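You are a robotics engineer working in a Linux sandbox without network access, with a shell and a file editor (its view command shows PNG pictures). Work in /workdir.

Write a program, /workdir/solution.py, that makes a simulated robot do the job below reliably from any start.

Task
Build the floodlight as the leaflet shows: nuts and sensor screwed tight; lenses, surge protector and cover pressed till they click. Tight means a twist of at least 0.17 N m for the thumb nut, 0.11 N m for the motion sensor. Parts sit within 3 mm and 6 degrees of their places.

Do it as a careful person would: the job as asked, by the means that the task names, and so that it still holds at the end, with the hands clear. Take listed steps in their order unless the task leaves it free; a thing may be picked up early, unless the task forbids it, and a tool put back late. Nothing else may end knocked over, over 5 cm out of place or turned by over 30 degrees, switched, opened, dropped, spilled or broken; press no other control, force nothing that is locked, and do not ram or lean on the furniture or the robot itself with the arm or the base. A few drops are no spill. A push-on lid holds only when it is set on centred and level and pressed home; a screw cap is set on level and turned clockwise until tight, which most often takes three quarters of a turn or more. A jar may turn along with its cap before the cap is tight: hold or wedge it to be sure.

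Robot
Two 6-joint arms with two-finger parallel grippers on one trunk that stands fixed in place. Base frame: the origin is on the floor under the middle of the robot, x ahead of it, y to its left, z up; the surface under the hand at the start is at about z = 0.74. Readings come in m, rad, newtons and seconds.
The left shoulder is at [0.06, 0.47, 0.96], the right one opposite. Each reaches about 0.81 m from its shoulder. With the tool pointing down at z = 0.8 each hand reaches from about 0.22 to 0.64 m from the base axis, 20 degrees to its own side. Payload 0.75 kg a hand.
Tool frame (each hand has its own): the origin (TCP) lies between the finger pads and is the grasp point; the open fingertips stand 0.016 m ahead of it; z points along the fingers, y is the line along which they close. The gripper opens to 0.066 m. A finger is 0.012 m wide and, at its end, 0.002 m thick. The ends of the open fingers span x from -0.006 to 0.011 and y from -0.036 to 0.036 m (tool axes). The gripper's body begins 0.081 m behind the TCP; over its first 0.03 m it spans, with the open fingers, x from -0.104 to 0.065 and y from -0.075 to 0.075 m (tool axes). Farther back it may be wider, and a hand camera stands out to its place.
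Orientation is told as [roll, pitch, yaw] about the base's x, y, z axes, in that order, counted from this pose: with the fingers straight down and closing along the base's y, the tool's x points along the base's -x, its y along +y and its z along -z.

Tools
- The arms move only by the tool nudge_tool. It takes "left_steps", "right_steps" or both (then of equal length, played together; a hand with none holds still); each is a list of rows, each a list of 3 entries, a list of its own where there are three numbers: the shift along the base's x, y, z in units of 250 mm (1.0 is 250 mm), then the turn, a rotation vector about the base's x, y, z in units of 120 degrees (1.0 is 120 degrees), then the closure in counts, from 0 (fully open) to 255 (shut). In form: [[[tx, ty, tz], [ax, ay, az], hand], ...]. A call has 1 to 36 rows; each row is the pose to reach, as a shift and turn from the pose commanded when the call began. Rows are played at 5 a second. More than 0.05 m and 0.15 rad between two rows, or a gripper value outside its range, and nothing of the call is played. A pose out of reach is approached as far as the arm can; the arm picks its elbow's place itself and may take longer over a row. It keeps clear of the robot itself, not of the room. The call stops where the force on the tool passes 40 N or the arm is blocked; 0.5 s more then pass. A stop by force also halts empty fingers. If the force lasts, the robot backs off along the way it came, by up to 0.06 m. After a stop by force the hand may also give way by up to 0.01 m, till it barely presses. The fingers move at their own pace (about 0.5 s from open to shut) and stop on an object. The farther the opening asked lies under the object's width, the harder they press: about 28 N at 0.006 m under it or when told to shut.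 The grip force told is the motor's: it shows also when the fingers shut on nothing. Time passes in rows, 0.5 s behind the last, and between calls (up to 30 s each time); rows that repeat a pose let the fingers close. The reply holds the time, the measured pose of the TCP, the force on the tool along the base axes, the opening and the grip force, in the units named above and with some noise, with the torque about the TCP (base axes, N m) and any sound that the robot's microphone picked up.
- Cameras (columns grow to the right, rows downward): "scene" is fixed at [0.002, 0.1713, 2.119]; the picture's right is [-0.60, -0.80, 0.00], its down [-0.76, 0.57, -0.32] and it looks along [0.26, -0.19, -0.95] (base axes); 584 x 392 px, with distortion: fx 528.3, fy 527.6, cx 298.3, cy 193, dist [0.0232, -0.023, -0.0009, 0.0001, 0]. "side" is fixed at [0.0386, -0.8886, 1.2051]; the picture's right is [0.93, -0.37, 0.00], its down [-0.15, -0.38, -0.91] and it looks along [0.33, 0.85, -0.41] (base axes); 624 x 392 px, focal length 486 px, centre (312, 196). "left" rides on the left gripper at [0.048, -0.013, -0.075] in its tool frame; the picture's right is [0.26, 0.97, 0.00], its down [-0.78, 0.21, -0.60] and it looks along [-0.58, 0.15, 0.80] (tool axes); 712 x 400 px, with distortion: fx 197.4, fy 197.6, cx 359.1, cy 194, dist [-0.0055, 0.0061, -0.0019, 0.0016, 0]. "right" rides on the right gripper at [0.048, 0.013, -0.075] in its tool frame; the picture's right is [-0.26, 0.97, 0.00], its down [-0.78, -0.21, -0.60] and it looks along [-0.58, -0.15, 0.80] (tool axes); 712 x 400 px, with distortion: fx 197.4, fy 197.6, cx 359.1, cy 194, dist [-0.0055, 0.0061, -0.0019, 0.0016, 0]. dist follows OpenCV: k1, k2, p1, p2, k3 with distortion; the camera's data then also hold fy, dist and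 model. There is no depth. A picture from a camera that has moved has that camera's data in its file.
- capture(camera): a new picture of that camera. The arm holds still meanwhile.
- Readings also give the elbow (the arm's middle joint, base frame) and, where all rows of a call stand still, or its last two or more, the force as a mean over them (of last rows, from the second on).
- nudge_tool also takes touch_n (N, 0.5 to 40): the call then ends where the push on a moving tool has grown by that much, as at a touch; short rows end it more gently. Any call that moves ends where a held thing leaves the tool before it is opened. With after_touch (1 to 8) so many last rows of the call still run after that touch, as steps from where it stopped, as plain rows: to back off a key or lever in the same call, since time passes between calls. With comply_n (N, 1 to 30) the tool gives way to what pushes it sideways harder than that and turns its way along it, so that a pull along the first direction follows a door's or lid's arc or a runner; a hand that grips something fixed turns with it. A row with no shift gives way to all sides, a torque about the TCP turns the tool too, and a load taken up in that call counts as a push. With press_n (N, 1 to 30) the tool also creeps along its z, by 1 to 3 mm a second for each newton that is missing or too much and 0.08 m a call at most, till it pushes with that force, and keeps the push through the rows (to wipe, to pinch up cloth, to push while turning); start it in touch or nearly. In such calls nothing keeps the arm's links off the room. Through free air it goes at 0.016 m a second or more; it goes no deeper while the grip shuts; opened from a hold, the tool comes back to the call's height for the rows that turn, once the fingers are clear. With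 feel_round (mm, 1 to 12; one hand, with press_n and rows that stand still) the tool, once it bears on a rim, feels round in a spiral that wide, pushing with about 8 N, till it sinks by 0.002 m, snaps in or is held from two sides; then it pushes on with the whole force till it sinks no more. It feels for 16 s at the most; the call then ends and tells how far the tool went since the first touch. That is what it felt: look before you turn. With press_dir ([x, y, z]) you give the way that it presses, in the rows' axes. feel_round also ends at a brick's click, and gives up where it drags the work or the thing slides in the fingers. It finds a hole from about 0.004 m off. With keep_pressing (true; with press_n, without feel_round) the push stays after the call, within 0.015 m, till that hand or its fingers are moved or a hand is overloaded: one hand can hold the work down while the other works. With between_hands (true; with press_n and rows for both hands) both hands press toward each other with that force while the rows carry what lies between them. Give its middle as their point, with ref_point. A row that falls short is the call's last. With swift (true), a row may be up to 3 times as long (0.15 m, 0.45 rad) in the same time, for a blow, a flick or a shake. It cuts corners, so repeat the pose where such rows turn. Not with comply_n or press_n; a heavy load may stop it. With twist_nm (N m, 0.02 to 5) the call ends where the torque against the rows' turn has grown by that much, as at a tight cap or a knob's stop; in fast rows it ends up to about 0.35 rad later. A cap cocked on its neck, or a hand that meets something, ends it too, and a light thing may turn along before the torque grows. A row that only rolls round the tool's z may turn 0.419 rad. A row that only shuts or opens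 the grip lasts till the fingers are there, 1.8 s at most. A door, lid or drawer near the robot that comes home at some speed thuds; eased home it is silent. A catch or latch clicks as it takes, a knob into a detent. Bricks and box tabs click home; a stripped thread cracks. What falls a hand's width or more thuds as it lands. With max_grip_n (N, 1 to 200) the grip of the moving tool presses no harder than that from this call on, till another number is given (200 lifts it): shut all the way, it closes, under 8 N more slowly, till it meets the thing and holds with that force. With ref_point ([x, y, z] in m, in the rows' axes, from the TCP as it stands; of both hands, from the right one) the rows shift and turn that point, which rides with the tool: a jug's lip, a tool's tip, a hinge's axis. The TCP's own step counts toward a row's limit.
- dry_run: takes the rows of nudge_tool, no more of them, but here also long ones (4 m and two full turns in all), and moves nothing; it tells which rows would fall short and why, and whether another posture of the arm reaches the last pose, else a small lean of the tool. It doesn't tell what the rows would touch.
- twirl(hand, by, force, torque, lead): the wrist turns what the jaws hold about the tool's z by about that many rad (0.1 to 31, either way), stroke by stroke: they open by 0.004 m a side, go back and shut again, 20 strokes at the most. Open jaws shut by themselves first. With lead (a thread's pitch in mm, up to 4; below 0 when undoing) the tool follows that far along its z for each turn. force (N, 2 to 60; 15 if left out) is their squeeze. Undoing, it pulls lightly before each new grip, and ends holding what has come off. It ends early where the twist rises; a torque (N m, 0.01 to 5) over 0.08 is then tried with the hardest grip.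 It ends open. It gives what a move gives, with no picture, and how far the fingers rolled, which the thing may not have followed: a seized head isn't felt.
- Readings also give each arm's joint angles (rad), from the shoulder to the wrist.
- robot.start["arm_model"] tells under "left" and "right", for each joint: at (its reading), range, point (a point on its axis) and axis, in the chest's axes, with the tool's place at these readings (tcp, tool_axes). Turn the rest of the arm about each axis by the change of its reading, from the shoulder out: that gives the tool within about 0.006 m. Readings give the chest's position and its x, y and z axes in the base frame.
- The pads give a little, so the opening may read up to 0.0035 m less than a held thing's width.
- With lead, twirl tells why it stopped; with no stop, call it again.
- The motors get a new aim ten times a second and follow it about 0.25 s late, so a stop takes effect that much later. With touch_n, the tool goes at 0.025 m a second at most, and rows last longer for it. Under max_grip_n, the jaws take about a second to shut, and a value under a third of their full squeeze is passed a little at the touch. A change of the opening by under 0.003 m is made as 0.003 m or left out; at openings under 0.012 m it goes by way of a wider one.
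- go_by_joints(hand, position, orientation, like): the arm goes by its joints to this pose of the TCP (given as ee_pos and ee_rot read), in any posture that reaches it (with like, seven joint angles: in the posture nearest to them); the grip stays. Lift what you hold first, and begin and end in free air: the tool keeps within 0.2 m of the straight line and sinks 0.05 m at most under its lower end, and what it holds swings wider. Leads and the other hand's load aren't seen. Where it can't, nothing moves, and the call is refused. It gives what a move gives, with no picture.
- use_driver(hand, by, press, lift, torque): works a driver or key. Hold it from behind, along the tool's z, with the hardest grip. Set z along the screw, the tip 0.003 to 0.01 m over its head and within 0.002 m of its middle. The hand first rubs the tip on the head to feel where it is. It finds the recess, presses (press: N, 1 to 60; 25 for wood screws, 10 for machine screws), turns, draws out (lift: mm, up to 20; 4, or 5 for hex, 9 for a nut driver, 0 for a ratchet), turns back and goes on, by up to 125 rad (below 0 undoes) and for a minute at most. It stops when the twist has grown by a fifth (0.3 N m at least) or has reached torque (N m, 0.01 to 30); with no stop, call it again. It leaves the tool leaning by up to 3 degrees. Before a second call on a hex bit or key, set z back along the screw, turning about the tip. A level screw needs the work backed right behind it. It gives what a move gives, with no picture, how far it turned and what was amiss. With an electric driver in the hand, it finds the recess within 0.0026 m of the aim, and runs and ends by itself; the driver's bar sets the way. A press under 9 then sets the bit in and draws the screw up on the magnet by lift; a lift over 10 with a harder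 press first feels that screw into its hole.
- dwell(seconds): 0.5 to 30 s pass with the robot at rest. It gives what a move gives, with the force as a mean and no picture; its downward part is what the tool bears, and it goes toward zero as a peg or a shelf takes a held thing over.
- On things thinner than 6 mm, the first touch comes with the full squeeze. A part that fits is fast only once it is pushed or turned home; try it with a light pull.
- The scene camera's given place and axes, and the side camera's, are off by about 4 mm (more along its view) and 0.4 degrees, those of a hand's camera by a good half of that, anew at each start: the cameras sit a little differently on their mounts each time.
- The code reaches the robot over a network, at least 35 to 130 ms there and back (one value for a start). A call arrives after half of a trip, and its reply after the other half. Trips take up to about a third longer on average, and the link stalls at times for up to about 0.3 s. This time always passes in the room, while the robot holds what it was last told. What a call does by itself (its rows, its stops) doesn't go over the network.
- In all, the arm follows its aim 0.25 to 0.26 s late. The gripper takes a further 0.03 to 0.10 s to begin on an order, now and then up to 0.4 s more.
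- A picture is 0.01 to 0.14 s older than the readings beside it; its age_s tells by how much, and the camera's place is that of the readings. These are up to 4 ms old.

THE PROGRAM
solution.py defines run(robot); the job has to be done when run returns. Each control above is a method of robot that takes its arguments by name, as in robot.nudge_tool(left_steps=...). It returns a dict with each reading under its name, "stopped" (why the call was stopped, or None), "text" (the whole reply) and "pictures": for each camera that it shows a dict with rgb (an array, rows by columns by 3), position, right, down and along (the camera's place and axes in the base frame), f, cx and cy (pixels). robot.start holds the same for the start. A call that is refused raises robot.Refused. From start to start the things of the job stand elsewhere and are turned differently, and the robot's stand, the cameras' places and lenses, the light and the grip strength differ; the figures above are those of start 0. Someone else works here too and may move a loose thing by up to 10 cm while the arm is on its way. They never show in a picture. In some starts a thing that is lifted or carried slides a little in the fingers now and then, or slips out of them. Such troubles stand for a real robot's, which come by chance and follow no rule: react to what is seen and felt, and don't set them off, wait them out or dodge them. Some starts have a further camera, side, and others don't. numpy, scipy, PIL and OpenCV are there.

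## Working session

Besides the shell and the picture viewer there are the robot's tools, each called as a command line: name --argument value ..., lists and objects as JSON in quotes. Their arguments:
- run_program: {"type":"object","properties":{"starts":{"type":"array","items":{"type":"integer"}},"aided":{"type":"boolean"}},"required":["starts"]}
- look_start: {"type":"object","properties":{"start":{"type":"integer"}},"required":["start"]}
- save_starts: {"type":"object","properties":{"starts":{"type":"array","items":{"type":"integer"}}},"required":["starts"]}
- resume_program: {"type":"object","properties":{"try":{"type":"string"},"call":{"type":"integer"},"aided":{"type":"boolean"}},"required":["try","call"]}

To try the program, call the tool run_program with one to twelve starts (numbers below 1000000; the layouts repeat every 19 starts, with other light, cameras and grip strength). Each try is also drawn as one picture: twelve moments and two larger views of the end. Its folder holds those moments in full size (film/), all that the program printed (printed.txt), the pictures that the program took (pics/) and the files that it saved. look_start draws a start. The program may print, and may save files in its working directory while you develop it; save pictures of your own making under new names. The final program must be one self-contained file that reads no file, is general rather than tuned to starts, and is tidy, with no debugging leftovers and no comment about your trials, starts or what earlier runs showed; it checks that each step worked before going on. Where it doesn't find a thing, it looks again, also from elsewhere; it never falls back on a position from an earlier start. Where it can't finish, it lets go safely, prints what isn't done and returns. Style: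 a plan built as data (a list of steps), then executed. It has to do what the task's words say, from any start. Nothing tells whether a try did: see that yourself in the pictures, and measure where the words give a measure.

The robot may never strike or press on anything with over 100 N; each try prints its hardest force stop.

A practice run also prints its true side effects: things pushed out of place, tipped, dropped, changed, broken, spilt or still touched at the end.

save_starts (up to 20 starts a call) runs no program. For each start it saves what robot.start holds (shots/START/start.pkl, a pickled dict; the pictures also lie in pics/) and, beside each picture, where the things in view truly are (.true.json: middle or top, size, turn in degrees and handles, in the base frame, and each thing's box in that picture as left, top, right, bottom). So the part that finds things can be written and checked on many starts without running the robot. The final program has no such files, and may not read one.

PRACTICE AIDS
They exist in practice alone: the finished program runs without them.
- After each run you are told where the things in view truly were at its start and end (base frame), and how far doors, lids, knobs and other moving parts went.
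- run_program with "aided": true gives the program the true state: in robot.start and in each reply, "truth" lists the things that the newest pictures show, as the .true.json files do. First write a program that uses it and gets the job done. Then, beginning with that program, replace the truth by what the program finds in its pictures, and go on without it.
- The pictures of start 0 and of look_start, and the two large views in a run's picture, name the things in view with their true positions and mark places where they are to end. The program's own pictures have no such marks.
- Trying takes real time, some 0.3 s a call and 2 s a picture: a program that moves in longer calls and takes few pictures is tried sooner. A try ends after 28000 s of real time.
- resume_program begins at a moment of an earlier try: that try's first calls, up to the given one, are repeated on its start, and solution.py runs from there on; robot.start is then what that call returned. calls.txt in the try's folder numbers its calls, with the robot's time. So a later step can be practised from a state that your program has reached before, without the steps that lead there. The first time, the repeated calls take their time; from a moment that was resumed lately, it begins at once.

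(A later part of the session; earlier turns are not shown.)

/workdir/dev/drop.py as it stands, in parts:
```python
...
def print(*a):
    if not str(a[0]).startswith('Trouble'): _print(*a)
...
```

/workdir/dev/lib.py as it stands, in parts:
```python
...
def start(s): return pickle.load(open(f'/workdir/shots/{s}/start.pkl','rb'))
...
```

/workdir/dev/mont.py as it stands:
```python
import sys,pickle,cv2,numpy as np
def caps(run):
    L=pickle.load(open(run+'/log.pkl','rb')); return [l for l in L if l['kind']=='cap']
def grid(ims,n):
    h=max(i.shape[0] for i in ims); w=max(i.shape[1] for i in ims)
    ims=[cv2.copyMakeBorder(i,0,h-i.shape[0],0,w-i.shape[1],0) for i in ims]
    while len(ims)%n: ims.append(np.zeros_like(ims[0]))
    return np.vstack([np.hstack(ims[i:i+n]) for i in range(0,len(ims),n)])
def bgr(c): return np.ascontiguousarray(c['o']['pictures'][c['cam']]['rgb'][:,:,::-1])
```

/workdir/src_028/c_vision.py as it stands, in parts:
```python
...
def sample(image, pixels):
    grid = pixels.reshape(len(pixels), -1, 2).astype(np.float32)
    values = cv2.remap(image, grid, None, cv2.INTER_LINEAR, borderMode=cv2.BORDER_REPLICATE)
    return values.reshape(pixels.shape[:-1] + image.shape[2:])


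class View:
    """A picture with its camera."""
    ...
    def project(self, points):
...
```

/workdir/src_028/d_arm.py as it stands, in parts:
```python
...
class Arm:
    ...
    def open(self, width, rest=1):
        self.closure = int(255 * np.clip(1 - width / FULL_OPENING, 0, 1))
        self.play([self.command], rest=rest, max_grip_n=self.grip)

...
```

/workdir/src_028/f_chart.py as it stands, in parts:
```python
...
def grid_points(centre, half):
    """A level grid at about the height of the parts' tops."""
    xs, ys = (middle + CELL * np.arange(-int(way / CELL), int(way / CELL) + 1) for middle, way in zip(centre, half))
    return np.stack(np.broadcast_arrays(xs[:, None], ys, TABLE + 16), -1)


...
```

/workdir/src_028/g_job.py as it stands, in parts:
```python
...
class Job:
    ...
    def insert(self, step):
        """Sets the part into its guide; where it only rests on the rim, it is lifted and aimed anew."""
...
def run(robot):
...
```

```bash
cd /workdir && for s in 60 61 63 68 69; do echo == $s; grep -B7 -A1 TROUBLE runs/029_start$s/log.txt | sed -e 's/  */ /g' | cut -c1-170; done | head -120
```

```text
== 60
 243 377.7 st 1 [ 0.3 0.5 9.4 -0.1] e [ 0 -7 7 -2 10 -5] F [ 0 2 15] z 48.2 true [ 0.3 -0.4 -0.2 0. -55. ]
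 244 378.5 st 4 [0.4 0.4 9.4 0. ] e [ 0 -12 2 -2 11 -2] F [-7 9 16] z 48.2 true [ 0.2 -0.3 -0.2 0. -55. ]
 244 378.5 LEFT 7.95
 245 380.6 mv l [384. 87. 819.] miss [-1.2 -0.4 -1. 0.1 0.4 -0.1] e [ 0 35 1 4 5 -2]
 246 380.6 fit body 0.74 [-2. 1.3 -0.5 -0.3 -0.4 0.7]
 246 380.6 fit nut/1 0.93 [-0. -0. 0. 0. 0. 0.]
 246 380.6 held [ 0.6 1.1 18.9] part [ -35.9 87.2 60. 0.1 -0.2 -135.8] true [ 0.3 -0.7 -1. 1. -55. ]
 246 380.6 TROUBLE the thumb nut doesn't go in
 246 380.6 PUT [288. 180. 740.]
--
 261 403.3 SURVEY 10 of 10 [] body [423.7 2.7 2.6] []
 261 403.3 PICK thumb nut [288. 184. 740.] left lean 0.00 yaw -60.00 cost 0.43
 262 409.6 mv l [288. 187. 817.] miss [ 1.1 0.8 1. -0.2 -0.2 0.1] e [-4 0 7 0 -2 -1]
 263 409.6 fit nut/1 0.98 [ 0.8 3.3 -0.8 -0. -0. -0. ]
 263 409.6 found [289. 180.8 739.2] slant 0 true [ 1.2 1.7 0.8 0. -56. ]
 264 411.6 mv l [291. 181. 778.] miss [ 2.3 -0.1 1.2 -0.1 0.1 0.1] e [-8 4 10 4 5 -8]
 265 411.6 fit nut/1 0.09 [ 4.1 -0.1 0.5 -0. 0. 0. ]
 265 411.6 TROUBLE the thumb nut isn't where it was seen
 266 412.9 st 0 [ 0.2 -1.1 -0.2 0.2] e [-6 13 10 2 1 -1] F [-1 3 1]
== 61
 511 751.6 mv r [ 343. -327. 771.] miss [ 1.7 0.7 1.7 0. -0.2 -0.1] e [ 1 1 0 -2 4 4]
 512 752.4 st [ 1. 0.4 0.4 -0.1] e [ 2 2 1 -5 -1 9] F [ 0 -1 3]
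 513 753.2 st [-0.6 -0.3 0.3 -0. ] e [ 1 12 0 -2 5 5] F [-2 -1 0]
 514 754.0 st 0 [-0.1 0.4 0. 0.4] e [ 0 12 -1 3 6 -6] F [0 1 0]
 515 755.4 open (0,) 35.00 29.10
 515 755.4 PUT [276. 36. 740.]
 516 758.3 TEXT nudge_tool ['stopped in row 9 (right hand): the held thing left the tool; the commanded pose is now the measured one']
 517 759.1 TROUBLE the right arm has stopped in row 9 (right hand): the held thing left the tool; the commanded pose is now the measured one
 518 759.9 st 0 [ 0.1 -0. 0.1 0. ] e [ 0 15 9 0 1 0] F [-2 -1 -1]
== 63
 344 518.4 SURVEY 8 of 8 [] body [ 365.1 -121.5 0.1] []
 344 518.4 PICK lens [ 202. -260. 740.] right lean -8.00 yaw 180.00 cost 6.77
 345 527.9 mv r [ 208. -259. 825.] miss [ 1. 1.3 2.2 0.2 -0.2 -0.2] e [ 0 -1 1 0 3 5]
 346 527.9 fit lens/0 0.96 [-1.4 1. -0.3 0. -0. -0. ]
 346 527.9 found [ 201. -261.4 739.7] slant 0 true [ -0.6 -0.3 0.3 0. -175. ]
 347 529.5 mv r [ 205. -259. 785.] miss [ 2.1 2.5 1.4 0.2 -0. -0.1] e [-3 5 -6 2 7 0]
 348 529.5 fit lens/0 0.00 [-0.1 0.1 0. 0. -0. -0. ]
 348 529.5 TROUBLE the lens isn't where it was seen
 349 530.5 st 0 [-0.7 -0.7 -0.7 0. ] e [-3 10 -3 3 5 -1] F [4 2 0]
--
 455 675.3 st 1 [-0.3 -0.6 5.9 -0. ] e [ 2 -4 5 1 -1 0] F [-2 4 8] z 40.0 true [ -1. 1.5 -2. 8. 111. ]
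 456 676.1 st 1 [-0.5 -1.4 5.2 -0. ] e [ 2 -4 4 2 -2 1] F [-2 2 8] z 39.3 true [ -0.8 2.3 -2.3 12. 111. ]
 457 676.9 st 1 [-0.4 -1.8 4.8 -0. ] e [ 2 -5 4 3 -3 0] F [-2 1 8] z 38.8 true [ -0.8 1.7 -2.8 15. 111. ]
 457 676.9 LEFT 4.60
 458 679.1 mv l [328. -58. 819.] miss [ 0.6 0.3 -3. 0.3 -0.1 -0.1] e [ 1 41 11 -5 1 -1]
 459 679.1 fit body 0.79 [-0.3 -0.2 0.2 -0.1 0.1 0. ]
 459 679.1 fit lens/0 0.62 [ 0.3 -1.4 0.7 9.6 0.1 0. ]
 459 679.1 TROUBLE the lens sits askew in the fingers
 459 679.1 PUT [456. 300. 740.]
== 68
 397 603.7 STEP 7 lens
 398 608.0 mv l [ 298. 598. 1012.] miss [-2.3 -1.9 1.7 0.3 -0.9 -0.1] e [ 2 1 18 3 -9 -1]
 399 608.0 fit body 0.62 [-0.5 0.3 0. -0. -0. 0.3]
 399 608.0 SURVEY 6 of 6 [] body [413.7 91.6 -1.8] []
 399 608.0 PICK lens [228. -44. 740.] left lean 0.00 yaw 195.00 cost 3.86
 400 616.9 mv l [231. -41. 819.] miss [-0.2 1.8 -3.1 0.4 0. 0.1] e [ 0 8 9 -2 -1 2]
 401 616.9 fit lens/0 0.21 [ 4.1 38.8 8.5 -0.8 -1.4 -0. ]
 401 616.9 TROUBLE the lens isn't where it was seen
 402 618.5 st 0 [-0.6 -1.9 2.3 -0. ] e [ 0 18 -1 -2 9 2] F [-6 17 0]
--
 589 894.7 st 4 [ 0.1 -0.2 4. 0. ] e [ -2 -11 4 3 3 -1] F [-2 1 16] z 25.1 true [ -0.9 1.1 -2.1 6. -91. ]
 589 894.7 LEFT 2.21
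 590 895.8 st 0 [-0.1 -0.1 0.2 -0. ] e [-1 13 8 3 -2 -1] F [-5 5 1]
 591 897.2 open (43.1,) 43.00 0.10
 592 899.0 mv l [453. 159. 834.] miss [ 0.4 -0.6 -2.4 -0.1 0.1 -0.1] e [ 1 37 14 2 -4 -3]
 593 899.0 fit body 0.77 [ 0.2 -0. -0.1 0. -0.3 0. ]
 593 899.0 fit driver/0 0.96 [0.2 1.6 1.1 4. 1.8 0.1]
 593 899.0 TROUBLE the lamp driver doesn't sit right
 594 900.8 st 0 [ 0.1 -1.4 0.7 -0.1] e [ 1 23 14 2 -3 -3] F [-1 0 -3]
--
 598 908.5 SURVEY 3 of 3 [] body [413.8 92. -1.5] []
 598 908.5 PICK lamp driver [454. 159. 763.] left lean 0.00 yaw 268.55 cost 3.20
 599 915.5 mv l [453. 167. 857.] miss [-0.6 -0.8 -1. 0. -0.2 0. ] e [ 1 4 20 -3 -7 4]
 600 915.5 fit driver/1 0.83 [-0.6 0.4 -1.6 -0.2 -0. 0.2]
 600 915.5 found [454.1 158.5 761.4] slant 0 true [ -0.6 1.4 1.6 6. -91. ]
 601 915.5 fit body 0.76 [-0.2 0.2 -0.3 -0. -0.4 -0.1]
 601 915.5 fit driver/0 0.99 [0.2 1.3 0.6 3.8 1.8 0.3]
 601 915.5 TROUBLE the lamp driver doesn't sit right
 602 918.6 mv l [452. 159. 804.] miss [-2.1 0.6 -3.9 0.4 0.4 0. ] e [ 0 11 8 -1 -1 2]
== 69
 496 653.4 LEFT 2.65
 497 654.3 st 12 [-0. 0.1 -0. -0.1] e [ 0 -17 -4 -2 -2 4] F [ 3 5 20] z 37.7 true [-0.8 -0.3 -2.7 17. 21. ]
 498 655.5 st 18 [-0.1 0. -0.4 -0.1] e [ 0 -27 -13 -2 1 5] F [-5 -8 23] z 37.3 true [-0.6 -0.3 -2.3 17. 21. ]
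 499 656.6 st 24 [-0.1 0.1 -1.2 -0.2] e [ 0 -39 -18 -1 -1 8] F [ 3 4 28] z 36.1 true [-0.5 -0.4 -2.1 19. 20. ]
 500 659.4 mv r [323. -64. 818.] miss [ 1.1 0.4 -0.4 -0.1 -0.1 -0.2] e [ 0 35 10 -3 2 5]
 501 659.4 fit body 0.87 [ 0.1 0. -0.7 0. -0.5 0. ]
 501 659.4 fit lens/0 0.53 [-0.1 -0. 1.1 5.4 -0.1 -0. ]
 501 659.4 TROUBLE the lens sits askew in the fingers
 501 659.4 PUT [ 408. -264. 740.]
--
 514 678.1 SURVEY 7 of 7 [] body [360.2 -66. -1.7] []
 514 678.1 PICK lens [ 402. -264. 740.] right lean 0.00 yaw 15.00 cost 0.36
 515 683.5 mv r [ 397. -267. 821.] miss [-2.3 -2.5 -0.2 -0.2 0.2 -0.1] e [-2 -1 14 -2 0 2]
 516 683.5 fit lens/0 0.98 [ 1. 0.2 -0.4 0. -0. 0. ]
 516 683.5 found [ 402.5 -264.9 739.6] slant 0 true [ -1.3 0.6 0.4 0. -50. ]
 517 685.0 mv r [ 402. -266. 783.] miss [-0.7 -1.1 0.7 -0.1 -0. 0.1] e [ 1 1 8 -3 1 1]
 518 685.0 fit lens/0 0.00 [ 0. -0.1 0. 0. 0. 0. ]
 518 685.0 TROUBLE the lens isn't where it was seen
 519 685.9 st 0 [ 0.1 0.2 -0.4 -0.1] e [ 1 13 8 -3 -3 3] F [ 2 2 -1]
--
 684 906.7 st 4 [ 1. 0.5 3.5 -0.2] e [ -4 -10 -9 0 4 1] F [-2 -5 13] z 25.1 true [-0.1 -1.4 -2.1 6. 88. ]
 684 906.7 LEFT 2.62
 685 907.9 st 0 [-0.2 -0.1 0.1 -0. ] e [-4 17 -9 -2 10 2] F [ -9 -11 3]
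 686 909.2 open (43.1,) 42.90 0.10
 687 911.2 mv r [399. -4. 833.] miss [-0.2 -0.7 -4.2 -0.3 0.2 -0.1] e [ 2 41 15 -2 0 2]
 688 911.2 fit body 0.86 [ 0.3 -0.2 0.2 -0.5 -0.5 -0. ]
 688 911.2 fit driver/1 1.00 [ 0.3 -1.6 0.8 -4.2 0.5 -0.2]
 688 911.2 TROUBLE the lamp driver doesn't sit right
 689 912.8 st 0 [1.7 2.4 3.3 0.1] e [ 1 24 5 -1 6 -1] F [ -7 -10 -3]
--
 719 961.0 st 12 [-0.3 -0.2 -0.2 -0.1] e [ -7 -17 -18 4 -2 -2] F [-5 -8 16] z 23.9 true [ 0.3 -0.3 0.1 0. 88. ]
 720 962.2 st 18 [ 0. -0.2 -0.2 -0. ] e [ -8 -34 -24 5 -1 -2] F [-3 -6 24] z 23.7 true [ 0.3 -0.1 0.3 0. 88. ]
 721 963.3 st 24 [-0. -0.1 -0.1 -0. ] e [ -7 -47 -31 2 -3 0] F [ 8 11 31] z 23.5 true [ 0.3 0.1 0.5 0. 88. ]
 722 966.9 mv r [397. -23. 820.] miss [-0.8 -2.9 -7.5 -0.8 0.7 0. ] e [-4 47 4 2 6 -3]
 723 966.9 fit body 0.86 [-3.7 -4.6 -0.2 -0.2 -0.8 -0.1]
 723 966.9 fit cover/0 0.94 [-0.1 0.4 0.2 1. 0.3 -0.1]
 723 966.9 held [ 0.9 -0.1 28.8] part [39.5 50. 51.6 -0.1 0.3 0. ] true [ 0.6 -0. -0.6 1. 88. ]
 723 966.9 TROUBLE the gear cover hasn't clicked home
 723 966.9 PUT [ 480. -372. 740.]
```

```bash
cd /workdir && ./lg 029_start70 4 7 ' mv | st |open' | head -130 | cut -c1-200
```

```text
 336 487.4 STEP 4 lens
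 338 492.4 fit body 0.62 [0.6 0.1 -0. -0. 0. 0.1]
 338 492.4 SURVEY 9 of 9 [] body [419.4 -15.1 0.5] []
 338 492.4 PICK lens [282. -288. 740.] right lean 0.00 yaw 45.00 cost 0.04
 340 497.8 fit lens/0 0.81 [-0.1 0.6 -1.5 7.5 -1.8 -0. ]
 340 497.8 found [280.3 -288.8 738.3] slant 0 true [0.7 -0.9 1.7 0. -125. ]
 342 499.3 fit lens/0 0.91 [-0.3 0.1 0.8 1.2 0.2 0. ]
 342 499.3 found [279.9 -288.7 739.2] slant 0 true [1.1 -0.9 0.8 0. -125. ]
 347 505.8 TEXT nudge_tool ['stopped in row 6 (right hand): the held thing left the tool; the commanded pose is now the measured one']
 348 506.5 TROUBLE the right arm has stopped in row 6 (right hand): the held thing left the tool; the commanded pose is now the measured one
 353 513.8 fit body 0.63 [0.5 0.2 -0. -0. 0. 0.1]
 353 513.8 SURVEY 9 of 9 [] body [419.4 -15.1 0.5] []
 353 513.8 PICK lens [336. -306. 740.] right lean 0.00 yaw 30.00 cost 0.35
 355 518.5 fit lens/0 0.66 [-0.4 -4.6 -0.4 0. -0. 0. ]
 355 518.5 found [331.8 -308. 739.6] slant 0 true [2.1 -0.6 0.4 180. -138. ]
 357 520.3 fit lens/0 0.90 [-0.1 0.7 -1.4 0. -0. -0. ]
 357 520.3 found [332.4 -307.6 738.2] slant 0 true [1.6 -1.1 1.8 180. -138. ]
 364 530.2 TEXT nudge_tool ['stopped in row 16 (right hand): the held thing left the tool; the commanded pose is now the measured one']
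 365 530.9 TROUBLE the right arm has stopped in row 16 (right hand): the held thing left the tool; the commanded pose is now the measured one
 370 539.0 fit body 0.61 [0.6 0.1 -0. -0. 0. 0.1]
 370 539.0 SURVEY 9 of 9 BAD [('lens', array([512., -298.])), ('motion sensor', array([399., -128.]))] body [419.4 -15.1 0.5] []
 370 539.0 PICK lens [512. -298. 740.] right lean 0.00 yaw 45.00 cost 0.91
 372 544.5 fit lens/0 1.00 [0.9 -7.2 18.6 6.5 -1.5 0. ]
 372 544.5 found [505.8 -304.9 758.5] slant 0 true [-152.8 74.2 -18.5 0. -21. ]
 372 544.5 PICK lens [506. -305. 758.] right lean -4.00 yaw 14.91 cost 1.97
 374 547.2 fit lens/0 0.89 [-2.6 1. -0.4 0. -0. -0. ]
 374 547.2 found [506.1 -302.1 758. ] slant 0 true [-153.1 71.4 -18. 0. -21. ]
 376 548.8 fit lens/0 0.87 [-0.5 0.4 -2.8 -0. -0. 0. ]
 376 548.8 found [506.3 -301.5 755.2] slant 0 true [-153.3 70.9 -15.2 0. -21. ]
 380 553.0 TROUBLE the lens isn't in the fingers
 385 559.8 fit body 0.61 [0.6 0.1 -0. -0. 0. 0.1]
 385 559.8 SURVEY 9 of 9 BAD [('lens', array([570., -262.])), ('motion sensor', array([399., -128.]))] body [419.4 -15.1 0.5] []
 385 559.8 PICK lens [570. -262. 740.] right lean -4.00 yaw 45.00 cost 3.83
 387 566.5 fit lens/0 0.91 [1.2 -6.3 18.1 10.4 -3.2 0. ]
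 387 566.5 found [563.3 -268.9 757.8] slant 0 true [-210.3 38.3 -17.8 0. -21. ]
 387 566.5 PICK lens [563. -269. 758.] right lean 0.00 yaw 89.71 cost 3.28
 389 569.4 fit lens/0 0.89 [5.2 -1. -0.1 0. -0. -0. ]
 389 569.4 found [568.6 -270. 757.7] slant 0 true [-215.6 39.3 -17.7 0. -21. ]
 391 570.8 fit lens/0 0.90 [0. 0.1 -2.6 0. -0. -0. ]
 391 570.8 found [568.6 -269.8 755.1] slant 0 true [-215.6 39.2 -15.1 0. -21. ]
 395 575.1 TROUBLE the lens isn't in the fingers
 400 583.3 fit body 0.62 [0.6 0.1 -0. -0. 0. 0.1]
 400 583.3 SURVEY 9 of 9 BAD [('lens', array([566., -262.])), ('motion sensor', array([399., -128.]))] body [419.4 -15.1 0.5] []
 400 583.3 PICK lens [566. -262. 740.] right lean -12.00 yaw -15.00 cost 4.61
 402 590.0 fit lens/0 0.98 [2. -2.7 17. 19.5 -4.7 -0. ]
 402 590.0 found [563.3 -261.9 757. ] slant 19 true [-210.3 31.3 -17. 0. -21. ]
 402 590.0 PICK lens [563. -262. 757.] right lean 0.00 yaw -15.79 cost 5.88
 404 592.0 fit lens/0 0.86 [0.3 -3.1 -0.7 -0. -0. -0. ]
 404 592.0 found [560.2 -261.4 756.3] slant 0 true [-207.2 30.8 -16.3 0. -21. ]
 404 592.0 PICK lens [560. -261. 756.] right lean -4.00 yaw 74.21 cost 4.06
 406 596.0 fit lens/0 0.90 [5.3 -5.9 -0. 0. -0. -0. ]
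 406 596.0 found [563.7 -268.5 756.3] slant 0 true [-210.7 37.9 -16.3 0. -21. ]
 408 597.5 fit lens/0 0.89 [0.3 -0.1 -1.6 0. -0. 0. ]
 408 597.5 found [564. -268.6 754.7] slant 0 true [-211. 38. -14.7 0. -21. ]
 414 603.2 TROUBLE the lens isn't in the fingers
 419 611.0 fit body 0.62 [0.6 0.1 -0. -0. 0. 0.1]
 419 611.0 SURVEY 9 of 9 BAD [('lens', array([564., -260.])), ('motion sensor', array([399., -128.]))] body [419.4 -15.1 0.5] []
 419 611.0 PICK lens [564. -260. 740.] right lean 0.00 yaw 60.00 cost 3.71
 421 617.5 fit lens/0 1.00 [0.1 -6.4 19.1 6.6 -1.7 -0. ]
 421 617.5 found [559.4 -267.2 758.9] slant 0 true [-206.4 36.5 -18.9 0. -21. ]
 421 617.5 PICK lens [559. -267. 759.] right lean -4.00 yaw -0.10 cost 3.15
 423 620.8 fit lens/0 0.86 [-4.9 -0.8 -0.6 0. -0. -0. ]
 423 620.8 found [558.6 -262.2 758.3] slant 0 true [-205.6 31.6 -18.3 0. -21. ]
 425 622.5 fit lens/0 0.84 [-0.4 0.3 -2.8 0. -0. -0. ]
 425 622.5 found [558.9 -261.8 755.6] slant 0 true [-205.9 31.2 -15.6 0. -21. ]
 429 626.7 TROUBLE the lens isn't in the fingers
 434 633.8 fit body 0.62 [0.6 0.1 -0. -0. 0. 0.1]
 434 633.8 SURVEY 9 of 9 BAD [('lens', array([592., -260.])), ('motion sensor', array([399., -128.]))] body [419.4 -15.1 0.5] []
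 434 633.8 PICK lens [592. -260. 740.] right lean -12.00 yaw -0.00 cost 19.99
 436 640.5 fit lens/0 0.94 [2.7 -0.8 15.6 19.6 -3.7 -0. ]
 436 640.5 found [591.2 -261.6 755.6] slant 20 true [-194.2 133. 3.4 90. -133. ]
 436 640.5 PICK lens [591. -262. 756.] right lean 0.00 yaw 13.54 cost 6.65
 438 642.9 fit lens/0 0.83 [1. -3.2 -0.6 -0. -0. -0. ]
 438 642.9 found [588.3 -263.3 755. ] slant 0 true [-191.3 134.7 4. 90. -133. ]
 438 642.9 PICK lens [588. -263. 755.] right lean -16.00 yaw -1.46 cost 4.49
 440 645.5 fit lens/0 0.88 [-0.8 0.7 -0. 0. -0. 0. ]
 440 645.5 found [589. -262.6 755. ] slant 0 true [-192.1 134. 4. 90. -133. ]
 442 647.0 fit lens/0 0.74 [-0.4 -0.5 -1.5 -0. 0. -0. ]
 442 647.0 found [588.5 -262.2 753.5] slant 0 true [-191.5 133.6 5.5 90. -133. ]
 449 653.6 TROUBLE the lens isn't in the fingers
 454 660.9 fit body 0.62 [0.6 0.1 -0. -0. 0. 0.1]
 454 660.9 SURVEY 9 of 9 [] body [419.4 -15.1 0.5] []
 454 660.9 PICK lens [399. -128. 763.] right lean 0.00 yaw 105.00 cost 3.16
 456 669.0 fit lens/0 0.60 [-1.7 3.3 -1.7 1.7 -5. -0. ]
 456 669.0 found [394.9 -126.3 761.2] slant 0 true [2.1 -2.3 -2.2 90. -133. ]
 458 670.8 fit lens/0 0.52 [1. 0.8 0.1 6.3 -0.4 -0. ]
 458 670.8 found [396. -127.2 761.2] slant 0 true [0.9 -1.4 -2.2 90. -133. ]
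 464 677.2 fit body 0.71 [1.1 0.3 0.1 0.1 0.1 0. ]
 464 677.2 fit lens/0 0.38 [-0. 1.2 0.3 0. 0. 0. ]
 464 677.2 TROUBLE the lens sits askew in the fingers
 464 677.2 PUT [420. -240. 740.]
 469 687.5 LEFT 5.18
 477 698.4 fit body 0.62 [-0.5 -0. -0. -0. -0. 0.1]
 477 698.4 SURVEY 9 of 9 [] body [420.5 -14.8 0.5] []
 477 698.4 PICK lens [416. -240. 740.] right lean -4.00 yaw 15.00 cost 1.89
 479 704.6 fit lens/0 0.61 [1.5 3.9 -0.8 12.2 -1.3 0. ]
 479 704.6 found [416.3 -241.1 738.8] slant 0 true [1.7 -0.6 -3.8 90. 128. ]
 481 706.2 fit lens/0 0.51 [1.5 1.7 -0.1 1.4 -7.3 -0. ]
 481 706.2 found [417.3 -240. 738.5] slant 0 true [0.7 -1.6 -3.5 90. 128. ]
 491 718.4 fit body 0.70 [-0.2 -0.2 -0.1 0.1 0.1 0. ]
 491 718.4 fit lens/0 0.48 [0.2 1.2 0.5 -0. 0. 0. ]
 491 718.4 held [0.3 -0.2 25.6] part [-35.4 -58.8 66.2 0.1 -0.3 -0.2] true [-0.5 -2.5 -3.2 91. -157. ]
 493 721.7 fit body 0.70 [0. 0.1 0.1 0.1 0.2 -0. ]
 493 721.7 fit lens/0 0.52 [0.1 0.1 0.2 -0. 0. -0. ]
 493 721.7 held [0.1 -0.3 25.4] part [-35.5 -58.9 53.3 0.1 -0. -0.1] true [-0.4 -2.5 -4.3 91. -157. ]
 506 733.4 LEFT 1.72
 511 739.7 fit body 0.71 [-0.2 -0.4 0.1 0.1 0.2 0. ]
 511 739.7 fit lens/0 0.57 [0.1 -0.1 0.2 0. 0. 0. ]
 511 739.7 held [0.2 -0.3 25.1] part [-36.8 -60.3 53.1 0.1 0.1 0.1] true [-1. -2.7 -4.1 92. -158. ]
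 511 739.7 TROUBLE the lens hasn't clicked home
 511 739.7 PUT [420. -204. 740.]
 516 749.5 LEFT 5.48
 524 760.6 fit body 0.62 [-0.2 0.3 -0. -0. -0. 0. ]
 524 760.6 SURVEY 9 of 9 [] body [420.2 -15.3 0.5] []
 524 760.6 PICK lens [352. -230. 740.] right lean 0.00 yaw 15.00 cost 0.90
 526 766.7 fit lens/0 0.87 [-0.2 -0.5 0.2 0. -0. 0. ]
 526 766.7 found [351.4 -230. 740.2] slant 0 true [1.5 -0.6 -0.2 0. -21. ]
 528 768.1 fit lens/0 0.94 [-0.3 -0.1 -0.5 0. -0. -0. ]
 528 768.1 found [351.2 -229.7 739.7] slant 0 true [1.8 -0.9 0.3 0. -21. ]
 534 776.9 fit body 0.71 [0.2 0.5 0. 0.1 0.1 0.1]
 534 776.9 fit lens/0 0.83 [-0.1 0.8 -0. 0. 0. -0. ]
 534 776.9 held [-0.4 0.1 26.8] part [-38.6 -60.7 63.1 -0.1 0.2 -0.2] true [-0.3 0.2 -0.1 1. 54. ]
 536 779.5 fit body 0.72 [-0.2 -0.1 0.1 0.1 0.1 -0.1]
 536 779.5 fit lens/0 0.71 [-0. 0.1 -0.1 0. 0. -0. ]
 536 779.5 held [-0.5 0.1 26.9] part [-37. -58.7 53.9 0.2 0.1 0.2] true [-0.6 0.3 0.1 0. 55. ]
 542 786.2 LEFT 1.71
 544 788.5 TEXT nudge_tool ['heard: snap']
 547 793.0 DONE lens true [-0.7 -0.3 0. 0. 55. ]
 547 793.0 STEP 5 lens
 549 797.4 fit body 0.63 [-0.1 -0. -0. -0. -0. 0. ]
```

```bash
cd /workdir; cat dev/tum.py dev/refit.py dev/vp.py dev/pic.py dev/mp.py
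```

```text
"""list visit pictures whose nearest true part is tilted"""
from refit import *
out=[]
for d in sorted(glob.glob(f'/workdir/runs/{sys.argv[1]}*')):
    L=pickle.load(open(d+'/log.pkl','rb')); C={l['n']:l for l in L if l['kind']=='call'}; kind=None; last=None; shift=np.eye(4)
    for f in L:
        if f['kind']=='state': kind=PLAN[f['step']].kind; shift=f['state']['shift']
        if f['kind']=='fit' and 'visit' in f['why']:
            o=C[f['n']]['o']; c=[t for t in o.get('truth',[]) if t['name'].endswith(kind.name)]
            t=min(c,key=lambda t:np.linalg.norm(np.array(t['centre'])*1000-f['frame'][:3,3]),default=None)
            if t and np.linalg.norm(np.array(t['centre'])*1000-f['frame'][:3,3])>45: t=None
            cam,p=list(o['pictures'].items())[0]; tag=d.split('start')[1]+':%d'%f['n']
            out.append(dict(f,tag=tag,pic=p,camname=cam,true=t and dict(t,at=carry(shift,np.array(t['centre'])*1000)),name=kind.name.split()[-1]))
            key=(kind.name,t and t['tilt'],tuple((f['frame'][:2,3]/30).round()))
            if (t is None or t['tilt']>20) and key!=last: print(tag,kind.name.split()[-1],t and t['tilt'],'%.2f'%f['score'],end=' | ')
            last=key
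pickle.dump(out,open(f'/workdir/v/visits{sys.argv[1]}.pkl','wb')); print(len(out))
"""helpers to fit logged pictures again"""
import sys; sys.path.insert(0,'/workdir/dev')
from lib import *
import lib
K={k.name.split()[-1]:k for k in(BOARD,PLATE,NUT,LENS,SURGE,DRIVER,COVER,SENSOR)}
def cases(run,name,why):
    for d in sorted(glob.glob(f'/workdir/runs/{run}*')):
        L=pickle.load(open(d+'/log.pkl','rb')); C={l['n']:l for l in L if l['kind']=='call'}
        for f in L:
            if f['kind']=='fit' and f['shape'].split('/')[0]==name and why in f['why']:
                cam,p=list(C[f['n']]['o']['pictures'].items())[0]
                yield dict(f,tag=d.split('start')[1]+':%d'%f['n'],pic=p,camname=cam,truth=C[f['n']]['o'].get('truth',[]))
def setup(f):
    v=View(f['pic']); v.pose=f['cam']
    if f['camname']!='scene': v.foreground=[(finger_shape(f['opening']),f['tool'])]
    asm=list(BODY_SHAPE)+[b.moved(*PLAN[i].seat) for i in f['done'] for b in PLAN[i].kind.looks[0]]
    return v,asm
"""vp.py RUN tag ... [c= s= w=]: crops of visit pictures"""
import sys; sys.path.insert(0,'/workdir/dev')
from lib import *
o=dict(a.split('=') for a in sys.argv[2:] if '=' in a); c=int(o.get('c',200)); s=float(o.get('s',2)); ims=[]
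V={f['tag']:f for f in pickle.load(open(f'/workdir/v/visits{sys.argv[1]}.pkl','rb'))}
for a in sys.argv[2:]:
    if '=' in a: continue
    f=V[a]; v=View(f['pic']); v.pose=f['cam']; k=2 if f['name'] in('cover','driver') else 1; cc=c*k
    x,y=v.project(f['true']['at'] if f['true'] else f['pose'][:3,3]+(0,0,8)); H,W=v.rgb.shape[:2]; x=int(np.clip(x-cc/2,0,W-cc)); y=int(np.clip(y-cc/2,0,H-cc))
    im=cv2.resize(v.rgb[y:y+cc,x:x+cc].astype(np.uint8)[::-1,::-1,::-1],None,fx=s/k,fy=s/k,interpolation=cv2.INTER_CUBIC).copy()
    cv2.putText(im,a+' %s'%(f['true'] and f['true']['tilt']),(3,13),0,.45,(0,255,255),1); ims.append(im)
w=int(o.get('w',3)); ims+=[0*ims[0]]*(-len(ims)%w)
cv2.imwrite('/workdir/v/a.png',np.vstack([np.hstack(ims[i:i+w]) for i in range(0,len(ims),w)]))
"""pic.py RUN n n n ... : pictures of these calls with the fits drawn (crop round the fit with c=SIZE)"""
import sys; sys.path.insert(0,'/workdir/dev')
from lib import *
K={k.name.split()[-1]:k for k in(BOARD,PLATE,NUT,LENS,SURGE,DRIVER,COVER,SENSOR)}
opt=dict(a.split('=') for a in sys.argv[1:] if '=' in a); ims=[]
for a in sys.argv[1:]:
    if '=' in a: continue
    if '_' in a: L=pickle.load(open(f'/workdir/runs/{a}/log.pkl','rb')); continue
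    n=int(a); c=[l for l in L if l['kind']=='call' and l['n']==n][0]; cam,p=list(c['o']['pictures'].items())[0]; v=View(p)
    F=[l for l in L if l['kind']=='fit' and l['n']==n]; items=[]
    for f in F:
        v.pose=f['cam']
        if cam!='scene': v.foreground=[(finger_shape(f['opening']),f['tool'])]
        if f['shape']!='body': k,i=f['shape'].split('/'); items.append((K[k].looks[int(i)],f['pose']))
    size=int(opt.get('c',0)); crop=(*v.project(items[-1][1][:3,3]),size,size*.75) if size and items else None
    im=draw(v,[] if 'raw' in opt else items,sc=float(opt.get('s',420/size if size else 1)),crop=crop); cv2.putText(im,a,(4,16),0,.6,(255,0,255),2); ims.append(im)
w=int(opt.get('w',3)); H=max(i.shape[0] for i in ims); W=max(i.shape[1] for i in ims)
out=np.zeros((H*-(-len(ims)//w),W*min(w,len(ims)),3),np.uint8)
for i,im in enumerate(ims): out[i//w*H:i//w*H+im.shape[0],i%w*W:i%w*W+im.shape[1]]=im
cv2.imwrite('/workdir/v/a.png',out)
"""mp.py RUN start:call ... [c= s= w=]: crops of hand pictures round the fitted pose"""
import sys; sys.path.insert(0,'/workdir/dev')
from lib import *
o=dict(a.split('=') for a in sys.argv[2:] if '=' in a); c=int(o.get('c',200)); s=float(o.get('s',2)); ims=[]; cache={}
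for a in sys.argv[2:]:
    if '=' in a: continue
    st,n=a.split(':'); n=int(n)
    if st not in cache: cache={st:pickle.load(open(f'/workdir/runs/{sys.argv[1]}_start{st}/log.pkl','rb'))}
    L=cache[st]; call=[l for l in L if l['kind']=='call' and l['n']==n][0]; cam,p=list(call['o']['pictures'].items())[0]
    v=View(p); f=[l for l in L if l['kind']=='fit' and l['n']==n][-1]; v.pose=f['cam']
    x,y=v.project(f['pose'][:3,3]+(0,0,8)); H,W=v.rgb.shape[:2]; x=int(np.clip(x-c/2,0,W-c)); y=int(np.clip(y-c/2,0,H-c))
    im=cv2.resize((255*(v.rgb[y:y+c,x:x+c]/255)**.8).astype(np.uint8)[::-1,::-1,::-1],None,fx=s,fy=s,interpolation=cv2.INTER_CUBIC).copy()
    cv2.putText(im,a,(3,13),0,.45,(0,255,255),1); ims.append(im)
w=int(o.get('w',3)); ims+=[0*ims[0]]*(-len(ims)%w)
cv2.imwrite('/workdir/v/a.png',np.vstack([np.hstack(ims[i:i+w]) for i in range(0,len(ims),w)]))
```

```bash
cd /workdir && ./lg 029_start70 8 99 'xxx' | head -12; python3 dev/pic.py 029_start70 370 691 693 695 697 701 raw=1 w=2
```

```text
 688 988.8 STEP 8 lens
 689 992.7 mv l [297. 597. 1010.] miss [-2.6 -2.8 -0.5 0.2 -0.7 -0.2] e [4 3 24 2 -13 -2]
 690 992.7 fit body 0.65 [1. 0.3 -0. -0. 0. 0.1]
 691 998.0 mv l [278. 397. 933.] miss [-1.6 -2.9 3.5 -0.4 -0.5 -0.3] e [14 1 3 1 8 8]
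 693 1000.1 mv l [500. 399. 928.] miss [-0.3 -0.8 -2.2 -0.3 0.1 -0.2] e [0 7 20 9 -7 -10]
 695 1002.6 mv l [498. 115. 927.] miss [-1.9 -4.5 -3.5 -0. 0.1 -0.6] e [6 13 14 1 -5 -1]
 697 1004.8 mv l [280. 115. 929.] miss [0. -5.4 -1.1 -0.4 0.3 -0.2] e [0 39 -11 7 -5 -3]
 699 1008.1 mv l [295. 597. 1010.] miss [-5.2 -3.2 0.3 0.4 -0.7 0.1] e [2 -7 30 0 -11 2]
 700 1009.9 mv r [279. -399. 934.] miss [-1.3 1.4 4.2 0.3 -0.3 0.1] e [6 3 0 4 13 0]
 701 1009.9 TROUBLE the table isn't seen
 702 1011.8 mv r [298. -600. 1011.] miss [-1.6 0.4 1.2 -0.6 -0.3 -0.1] e [5 -8 23 -7 -4 6]
 703 1011.8 fit body 0.65 [1. 0.3 -0. -0. 0. 0.1]Traceback (most recent call last):
  File "/workdir/dev/pic.py", line 9, in <module>
    n=int(a); c=[l for l in L if l['kind']=='call' and l['n']==n][0]; cam,p=list(c['o']['pictures'].items())[0]; v=View(p)
                                                                            ~~~~~~~~~~~~~~~~~~~~~~~~~~~~~~~~^^^
IndexError: list index out of range
```

```bash
cd /workdir && python3 dev/pic.py 029_start70 370 690 696 701 raw=1 w=2
```

```text
(no output)
```

View /workdir/v/a.png

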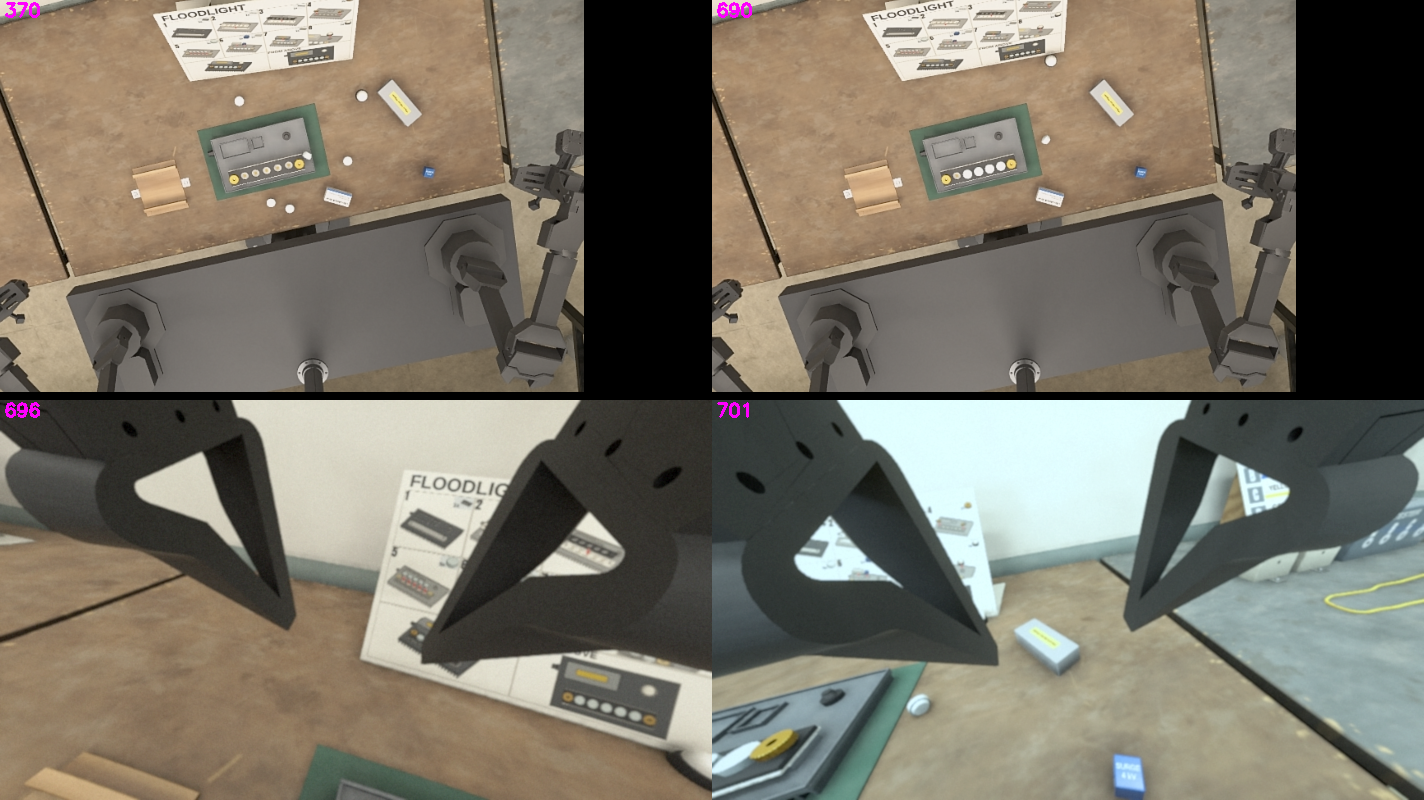

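```bash
cd /workdir && cat dev/lib.py | head -30; ls shots | wc -l; cat > dev/tint.py <<'E'
import sys; sys.path.insert(0,'/workdir/dev')
from lib import *
R=[]
for d in glob.glob('/workdir/shots/*/start.pkl'):
    s=pickle.load(open(d,'rb')); v=View(s['pictures']['scene']); rgb=sample(v.rgb,v.project(grid_points((470,0),(290,600))))+1
    t=np.log(rgb[...,:2]/rgb[...,1:]).reshape(-1,2); R.append(np.r_[np.median(t,0),np.median(t[t.sum(1)>.15],0),np.median(t[(t>.08).all(1)&(t<.5).all(1)],0),np.median(rgb)])
R=np.array(R); print(len(R)); print(np.percentile(R,[0,5,50,95,100],0).round(2))
E
python3 dev/tint.py
```

```text
import glob,sys,pickle,json,os
sys.path.insert(0,'/workdir/dev')
for _f in sorted(glob.glob('/workdir/src/*.py')): exec(compile(open(_f).read(),_f,'exec'),globals())
from mont import grid,caps
np.set_printoptions(suppress=True,linewidth=200,precision=2)
def draw(view,items,scene=(),sc=2,crop=None,gamma=.8):
    im=cv2.resize((255*(view.rgb/255)**gamma).astype(np.uint8)[:,:,::-1],None,fx=sc,fy=sc,interpolation=cv2.INTER_CUBIC)
    for i,(sh,fr) in enumerate(items):
        e=view.edges(sh,fr,[x for j,x in enumerate(items) if j!=i]+list(scene))
        if not len(e.points): continue
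        off,st=view.measure(e,2)
        for (x,y),r,s in zip(e.pixels,off,st): cv2.circle(im,(int((x+.5)*sc),int((y+.5)*sc)),1,(0,255,0) if abs(r)<.8 and s>4 else (0,0,255),-1)
    if crop is not None:
        x,y,w,h=crop; x=int(np.clip(x-w/2,0,view.rgb.shape[1]-w)); y=int(np.clip(y-h/2,0,view.rgb.shape[0]-h)); im=im[int(y*sc):int((y+h)*sc),int(x*sc):int((x+w)*sc)]
    return np.ascontiguousarray(im[::-1,::-1])
def start(s): return pickle.load(open(f'/workdir/shots/{s}/start.pkl','rb'))
def truth(s):
    seen={}
    for f in glob.glob(f'/workdir/shots/{s}/pics/*.true.json'):
        for t in json.load(open(f))['things']: seen[t['name'],tuple(t['centre'])]=t
    return list(seen.values())
def nominal_mount(n):
    s=1 if n=='left' else -1
    return pose((47.7,-12.6*s,-75.15),rotation_vector(np.array([[.2562*s,.9666,0],[-.7755,.2056*s,-.5969],[-.577,.1529*s,.8023]]).T))
59
59
[[  0.11   0.17   0.16   0.19   0.16   0.19  73.09]
 [  0.14   0.19   0.16   0.22   0.16   0.22  88.66]
 [  0.19   0.24   0.21   0.26   0.21   0.26 109.5 ]
 [  0.23   0.27   0.24   0.28   0.24   0.29 121.32]
 [  0.23   0.29   0.26   0.31   0.26   0.31 136.  ]]
```

```bash
cd /workdir/dev && python3 tum.py 028 && python3 tum.py 029
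```

```text
10:481 lens 135 0.85 | 10:504 lens 180 0.78 | 10:543 lens 180 0.80 | 10:587 lens 180 0.80 | 10:662 lens None 0.79 | 11:324 nut 173 0.85 | 11:685 nut 180 0.90 | 11:767 lens 180 0.86 | 11:811 lens 180 0.90 | 11:856 lens 180 0.96 | 11:898 lens 180 0.96 | 11:978 lens 180 0.88 | 11:1120 lens 180 0.88 | 11:1215 lens 180 0.91 | 11:1232 lens 180 0.91 | 11:1274 lens 180 0.91 | 11:1311 lens 180 0.93 | 11:1349 lens None 0.88 | 11:1387 lens 180 0.87 | 11:1573 cover 180 0.53 | 11:1595 cover 180 0.66 | 11:1670 cover None 0.65 | 11:1743 cover None 0.66 | 11:1820 cover 154 0.47 | 19:487 lens 180 0.65 | 19:505 lens 145 0.93 | 19:587 lens 180 0.81 | 19:603 lens 141 0.95 | 19:642 lens 180 0.86 | 19:680 lens None 0.77 | 19:761 lens 180 0.87 | 19:807 lens None 0.81 | 19:849 protector None 0.94 | 19:869 protector None 0.96 | 19:894 driver None 0.99 | 19:911 driver None 0.37 | 19:961 cover None 0.68 | 19:979 cover None 0.99 | 19:995 cover None 0.89 | 19:1012 cover None 0.91 | 19:1040 sensor None 0.96 | 19:1059 sensor None 0.34 | 19:1080 sensor None 0.36 | 19:1087 sensor None 0.52 | 24:256 nut 62 0.67 | 24:491 lens 90 0.64 | 24:527 lens 90 0.71 | 24:541 lens 180 0.89 | 24:578 lens 180 0.92 | 24:617 lens 180 0.96 | 24:710 lens 180 0.88 | 24:727 lens 180 0.85 | 24:764 lens 180 0.83 | 24:844 lens 180 0.84 | 24:888 lens 180 0.83 | 3:110 plate 25 0.76 | 3:112 plate 25 0.64 | 3:278 nut None 1.00 | 3:562 lens 76 0.74 | 3:701 lens 180 0.91 | 3:736 lens None 0.91 | 3:814 lens 180 0.93 | 3:855 lens None 0.91 | 3:912 protector 90 1.00 | 3:950 protector 90 1.00 | 3:986 protector 90 0.98 | 3:1028 protector 90 1.00 | 3:1129 driver 180 0.75 | 3:1223 sensor 90 0.36 | 3:1244 sensor None 0.24 | 7:286 nut 180 0.90 | 7:422 nut 90 0.28 | 7:426 nut 90 0.42 | 7:435 nut 90 0.38 | 7:577 lens 180 0.84 | 7:634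 lens None 0.81 | 7:657 lens None 0.80 | 7:674 lens None 0.00 | 9:133 nut 171 0.90 | 9:481 nut 180 0.80 | 9:587 nut 90 0.33 | 9:612 nut None 0.12 | 9:632 nut None 0.11 | 9:809 lens 180 0.92 | 9:868 lens 180 0.91 | 9:908 lens None 0.87 | 9:949 lens None 0.92 | 9:1052 lens 180 0.86 | 9:1190 driver 79 0.55 | 9:1194 driver 79 0.38 | 9:1198 driver 79 0.63 | 9:1202 driver 79 0.52 | 9:1204 driver 79 0.53 | 9:1210 driver 79 0.62 | 9:1218 driver 79 0.59 | 9:1222 driver 79 0.37 | 9:1226 driver 79 0.59 | 9:1390 sensor None 0.21 | 9:1397 sensor None 0.07 | 9:1404 sensor 127 0.36 | 9:1411 sensor None 0.08 | 9:1418 sensor 127 0.41 | 340
68:401 lens None 0.21 | 70:355 lens 180 0.66 | 70:372 lens None 1.00 | 70:387 lens None 0.91 | 70:436 lens None 0.94 | 70:456 lens 90 0.60 | 70:479 lens 90 0.61 | 70:551 lens 90 0.57 | 70:569 lens None 0.83 | 215
```

```bash
cd /workdir && python3 dev/vp.py 028 10:481 10:504 11:856 19:505 24:491 24:527 3:562 11:324 11:685 24:256 7:422 9:587 3:912 3:1223 9:1404 3:1129 9:1190 11:1573 11:1820 3:110 c=130 s=2 w=5
```

```text
(no output)
```

View /workdir/v/a.png

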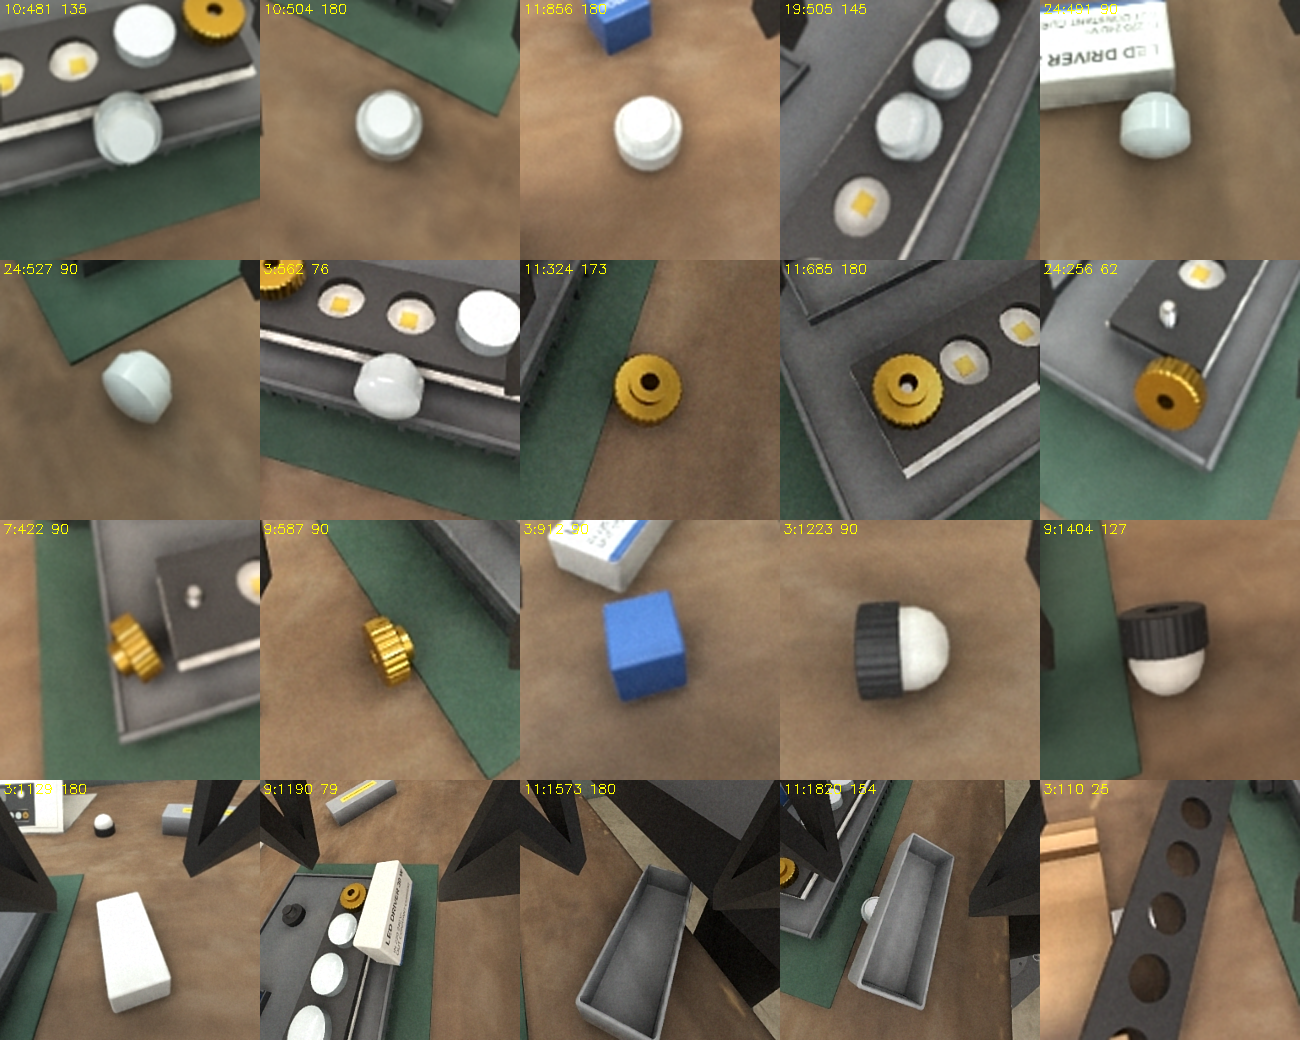

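```bash
cd /workdir && python3 - <<'E'
import pickle,subprocess
V=pickle.load(open('v/visits029.pkl','rb'))
t=[f['tag'] for f in V if f['name']=='protector'][:10]
subprocess.run(['python3','dev/vp.py','029',*t,'c=80','s=3','w=5'])
E
```

```text
(no output)
```

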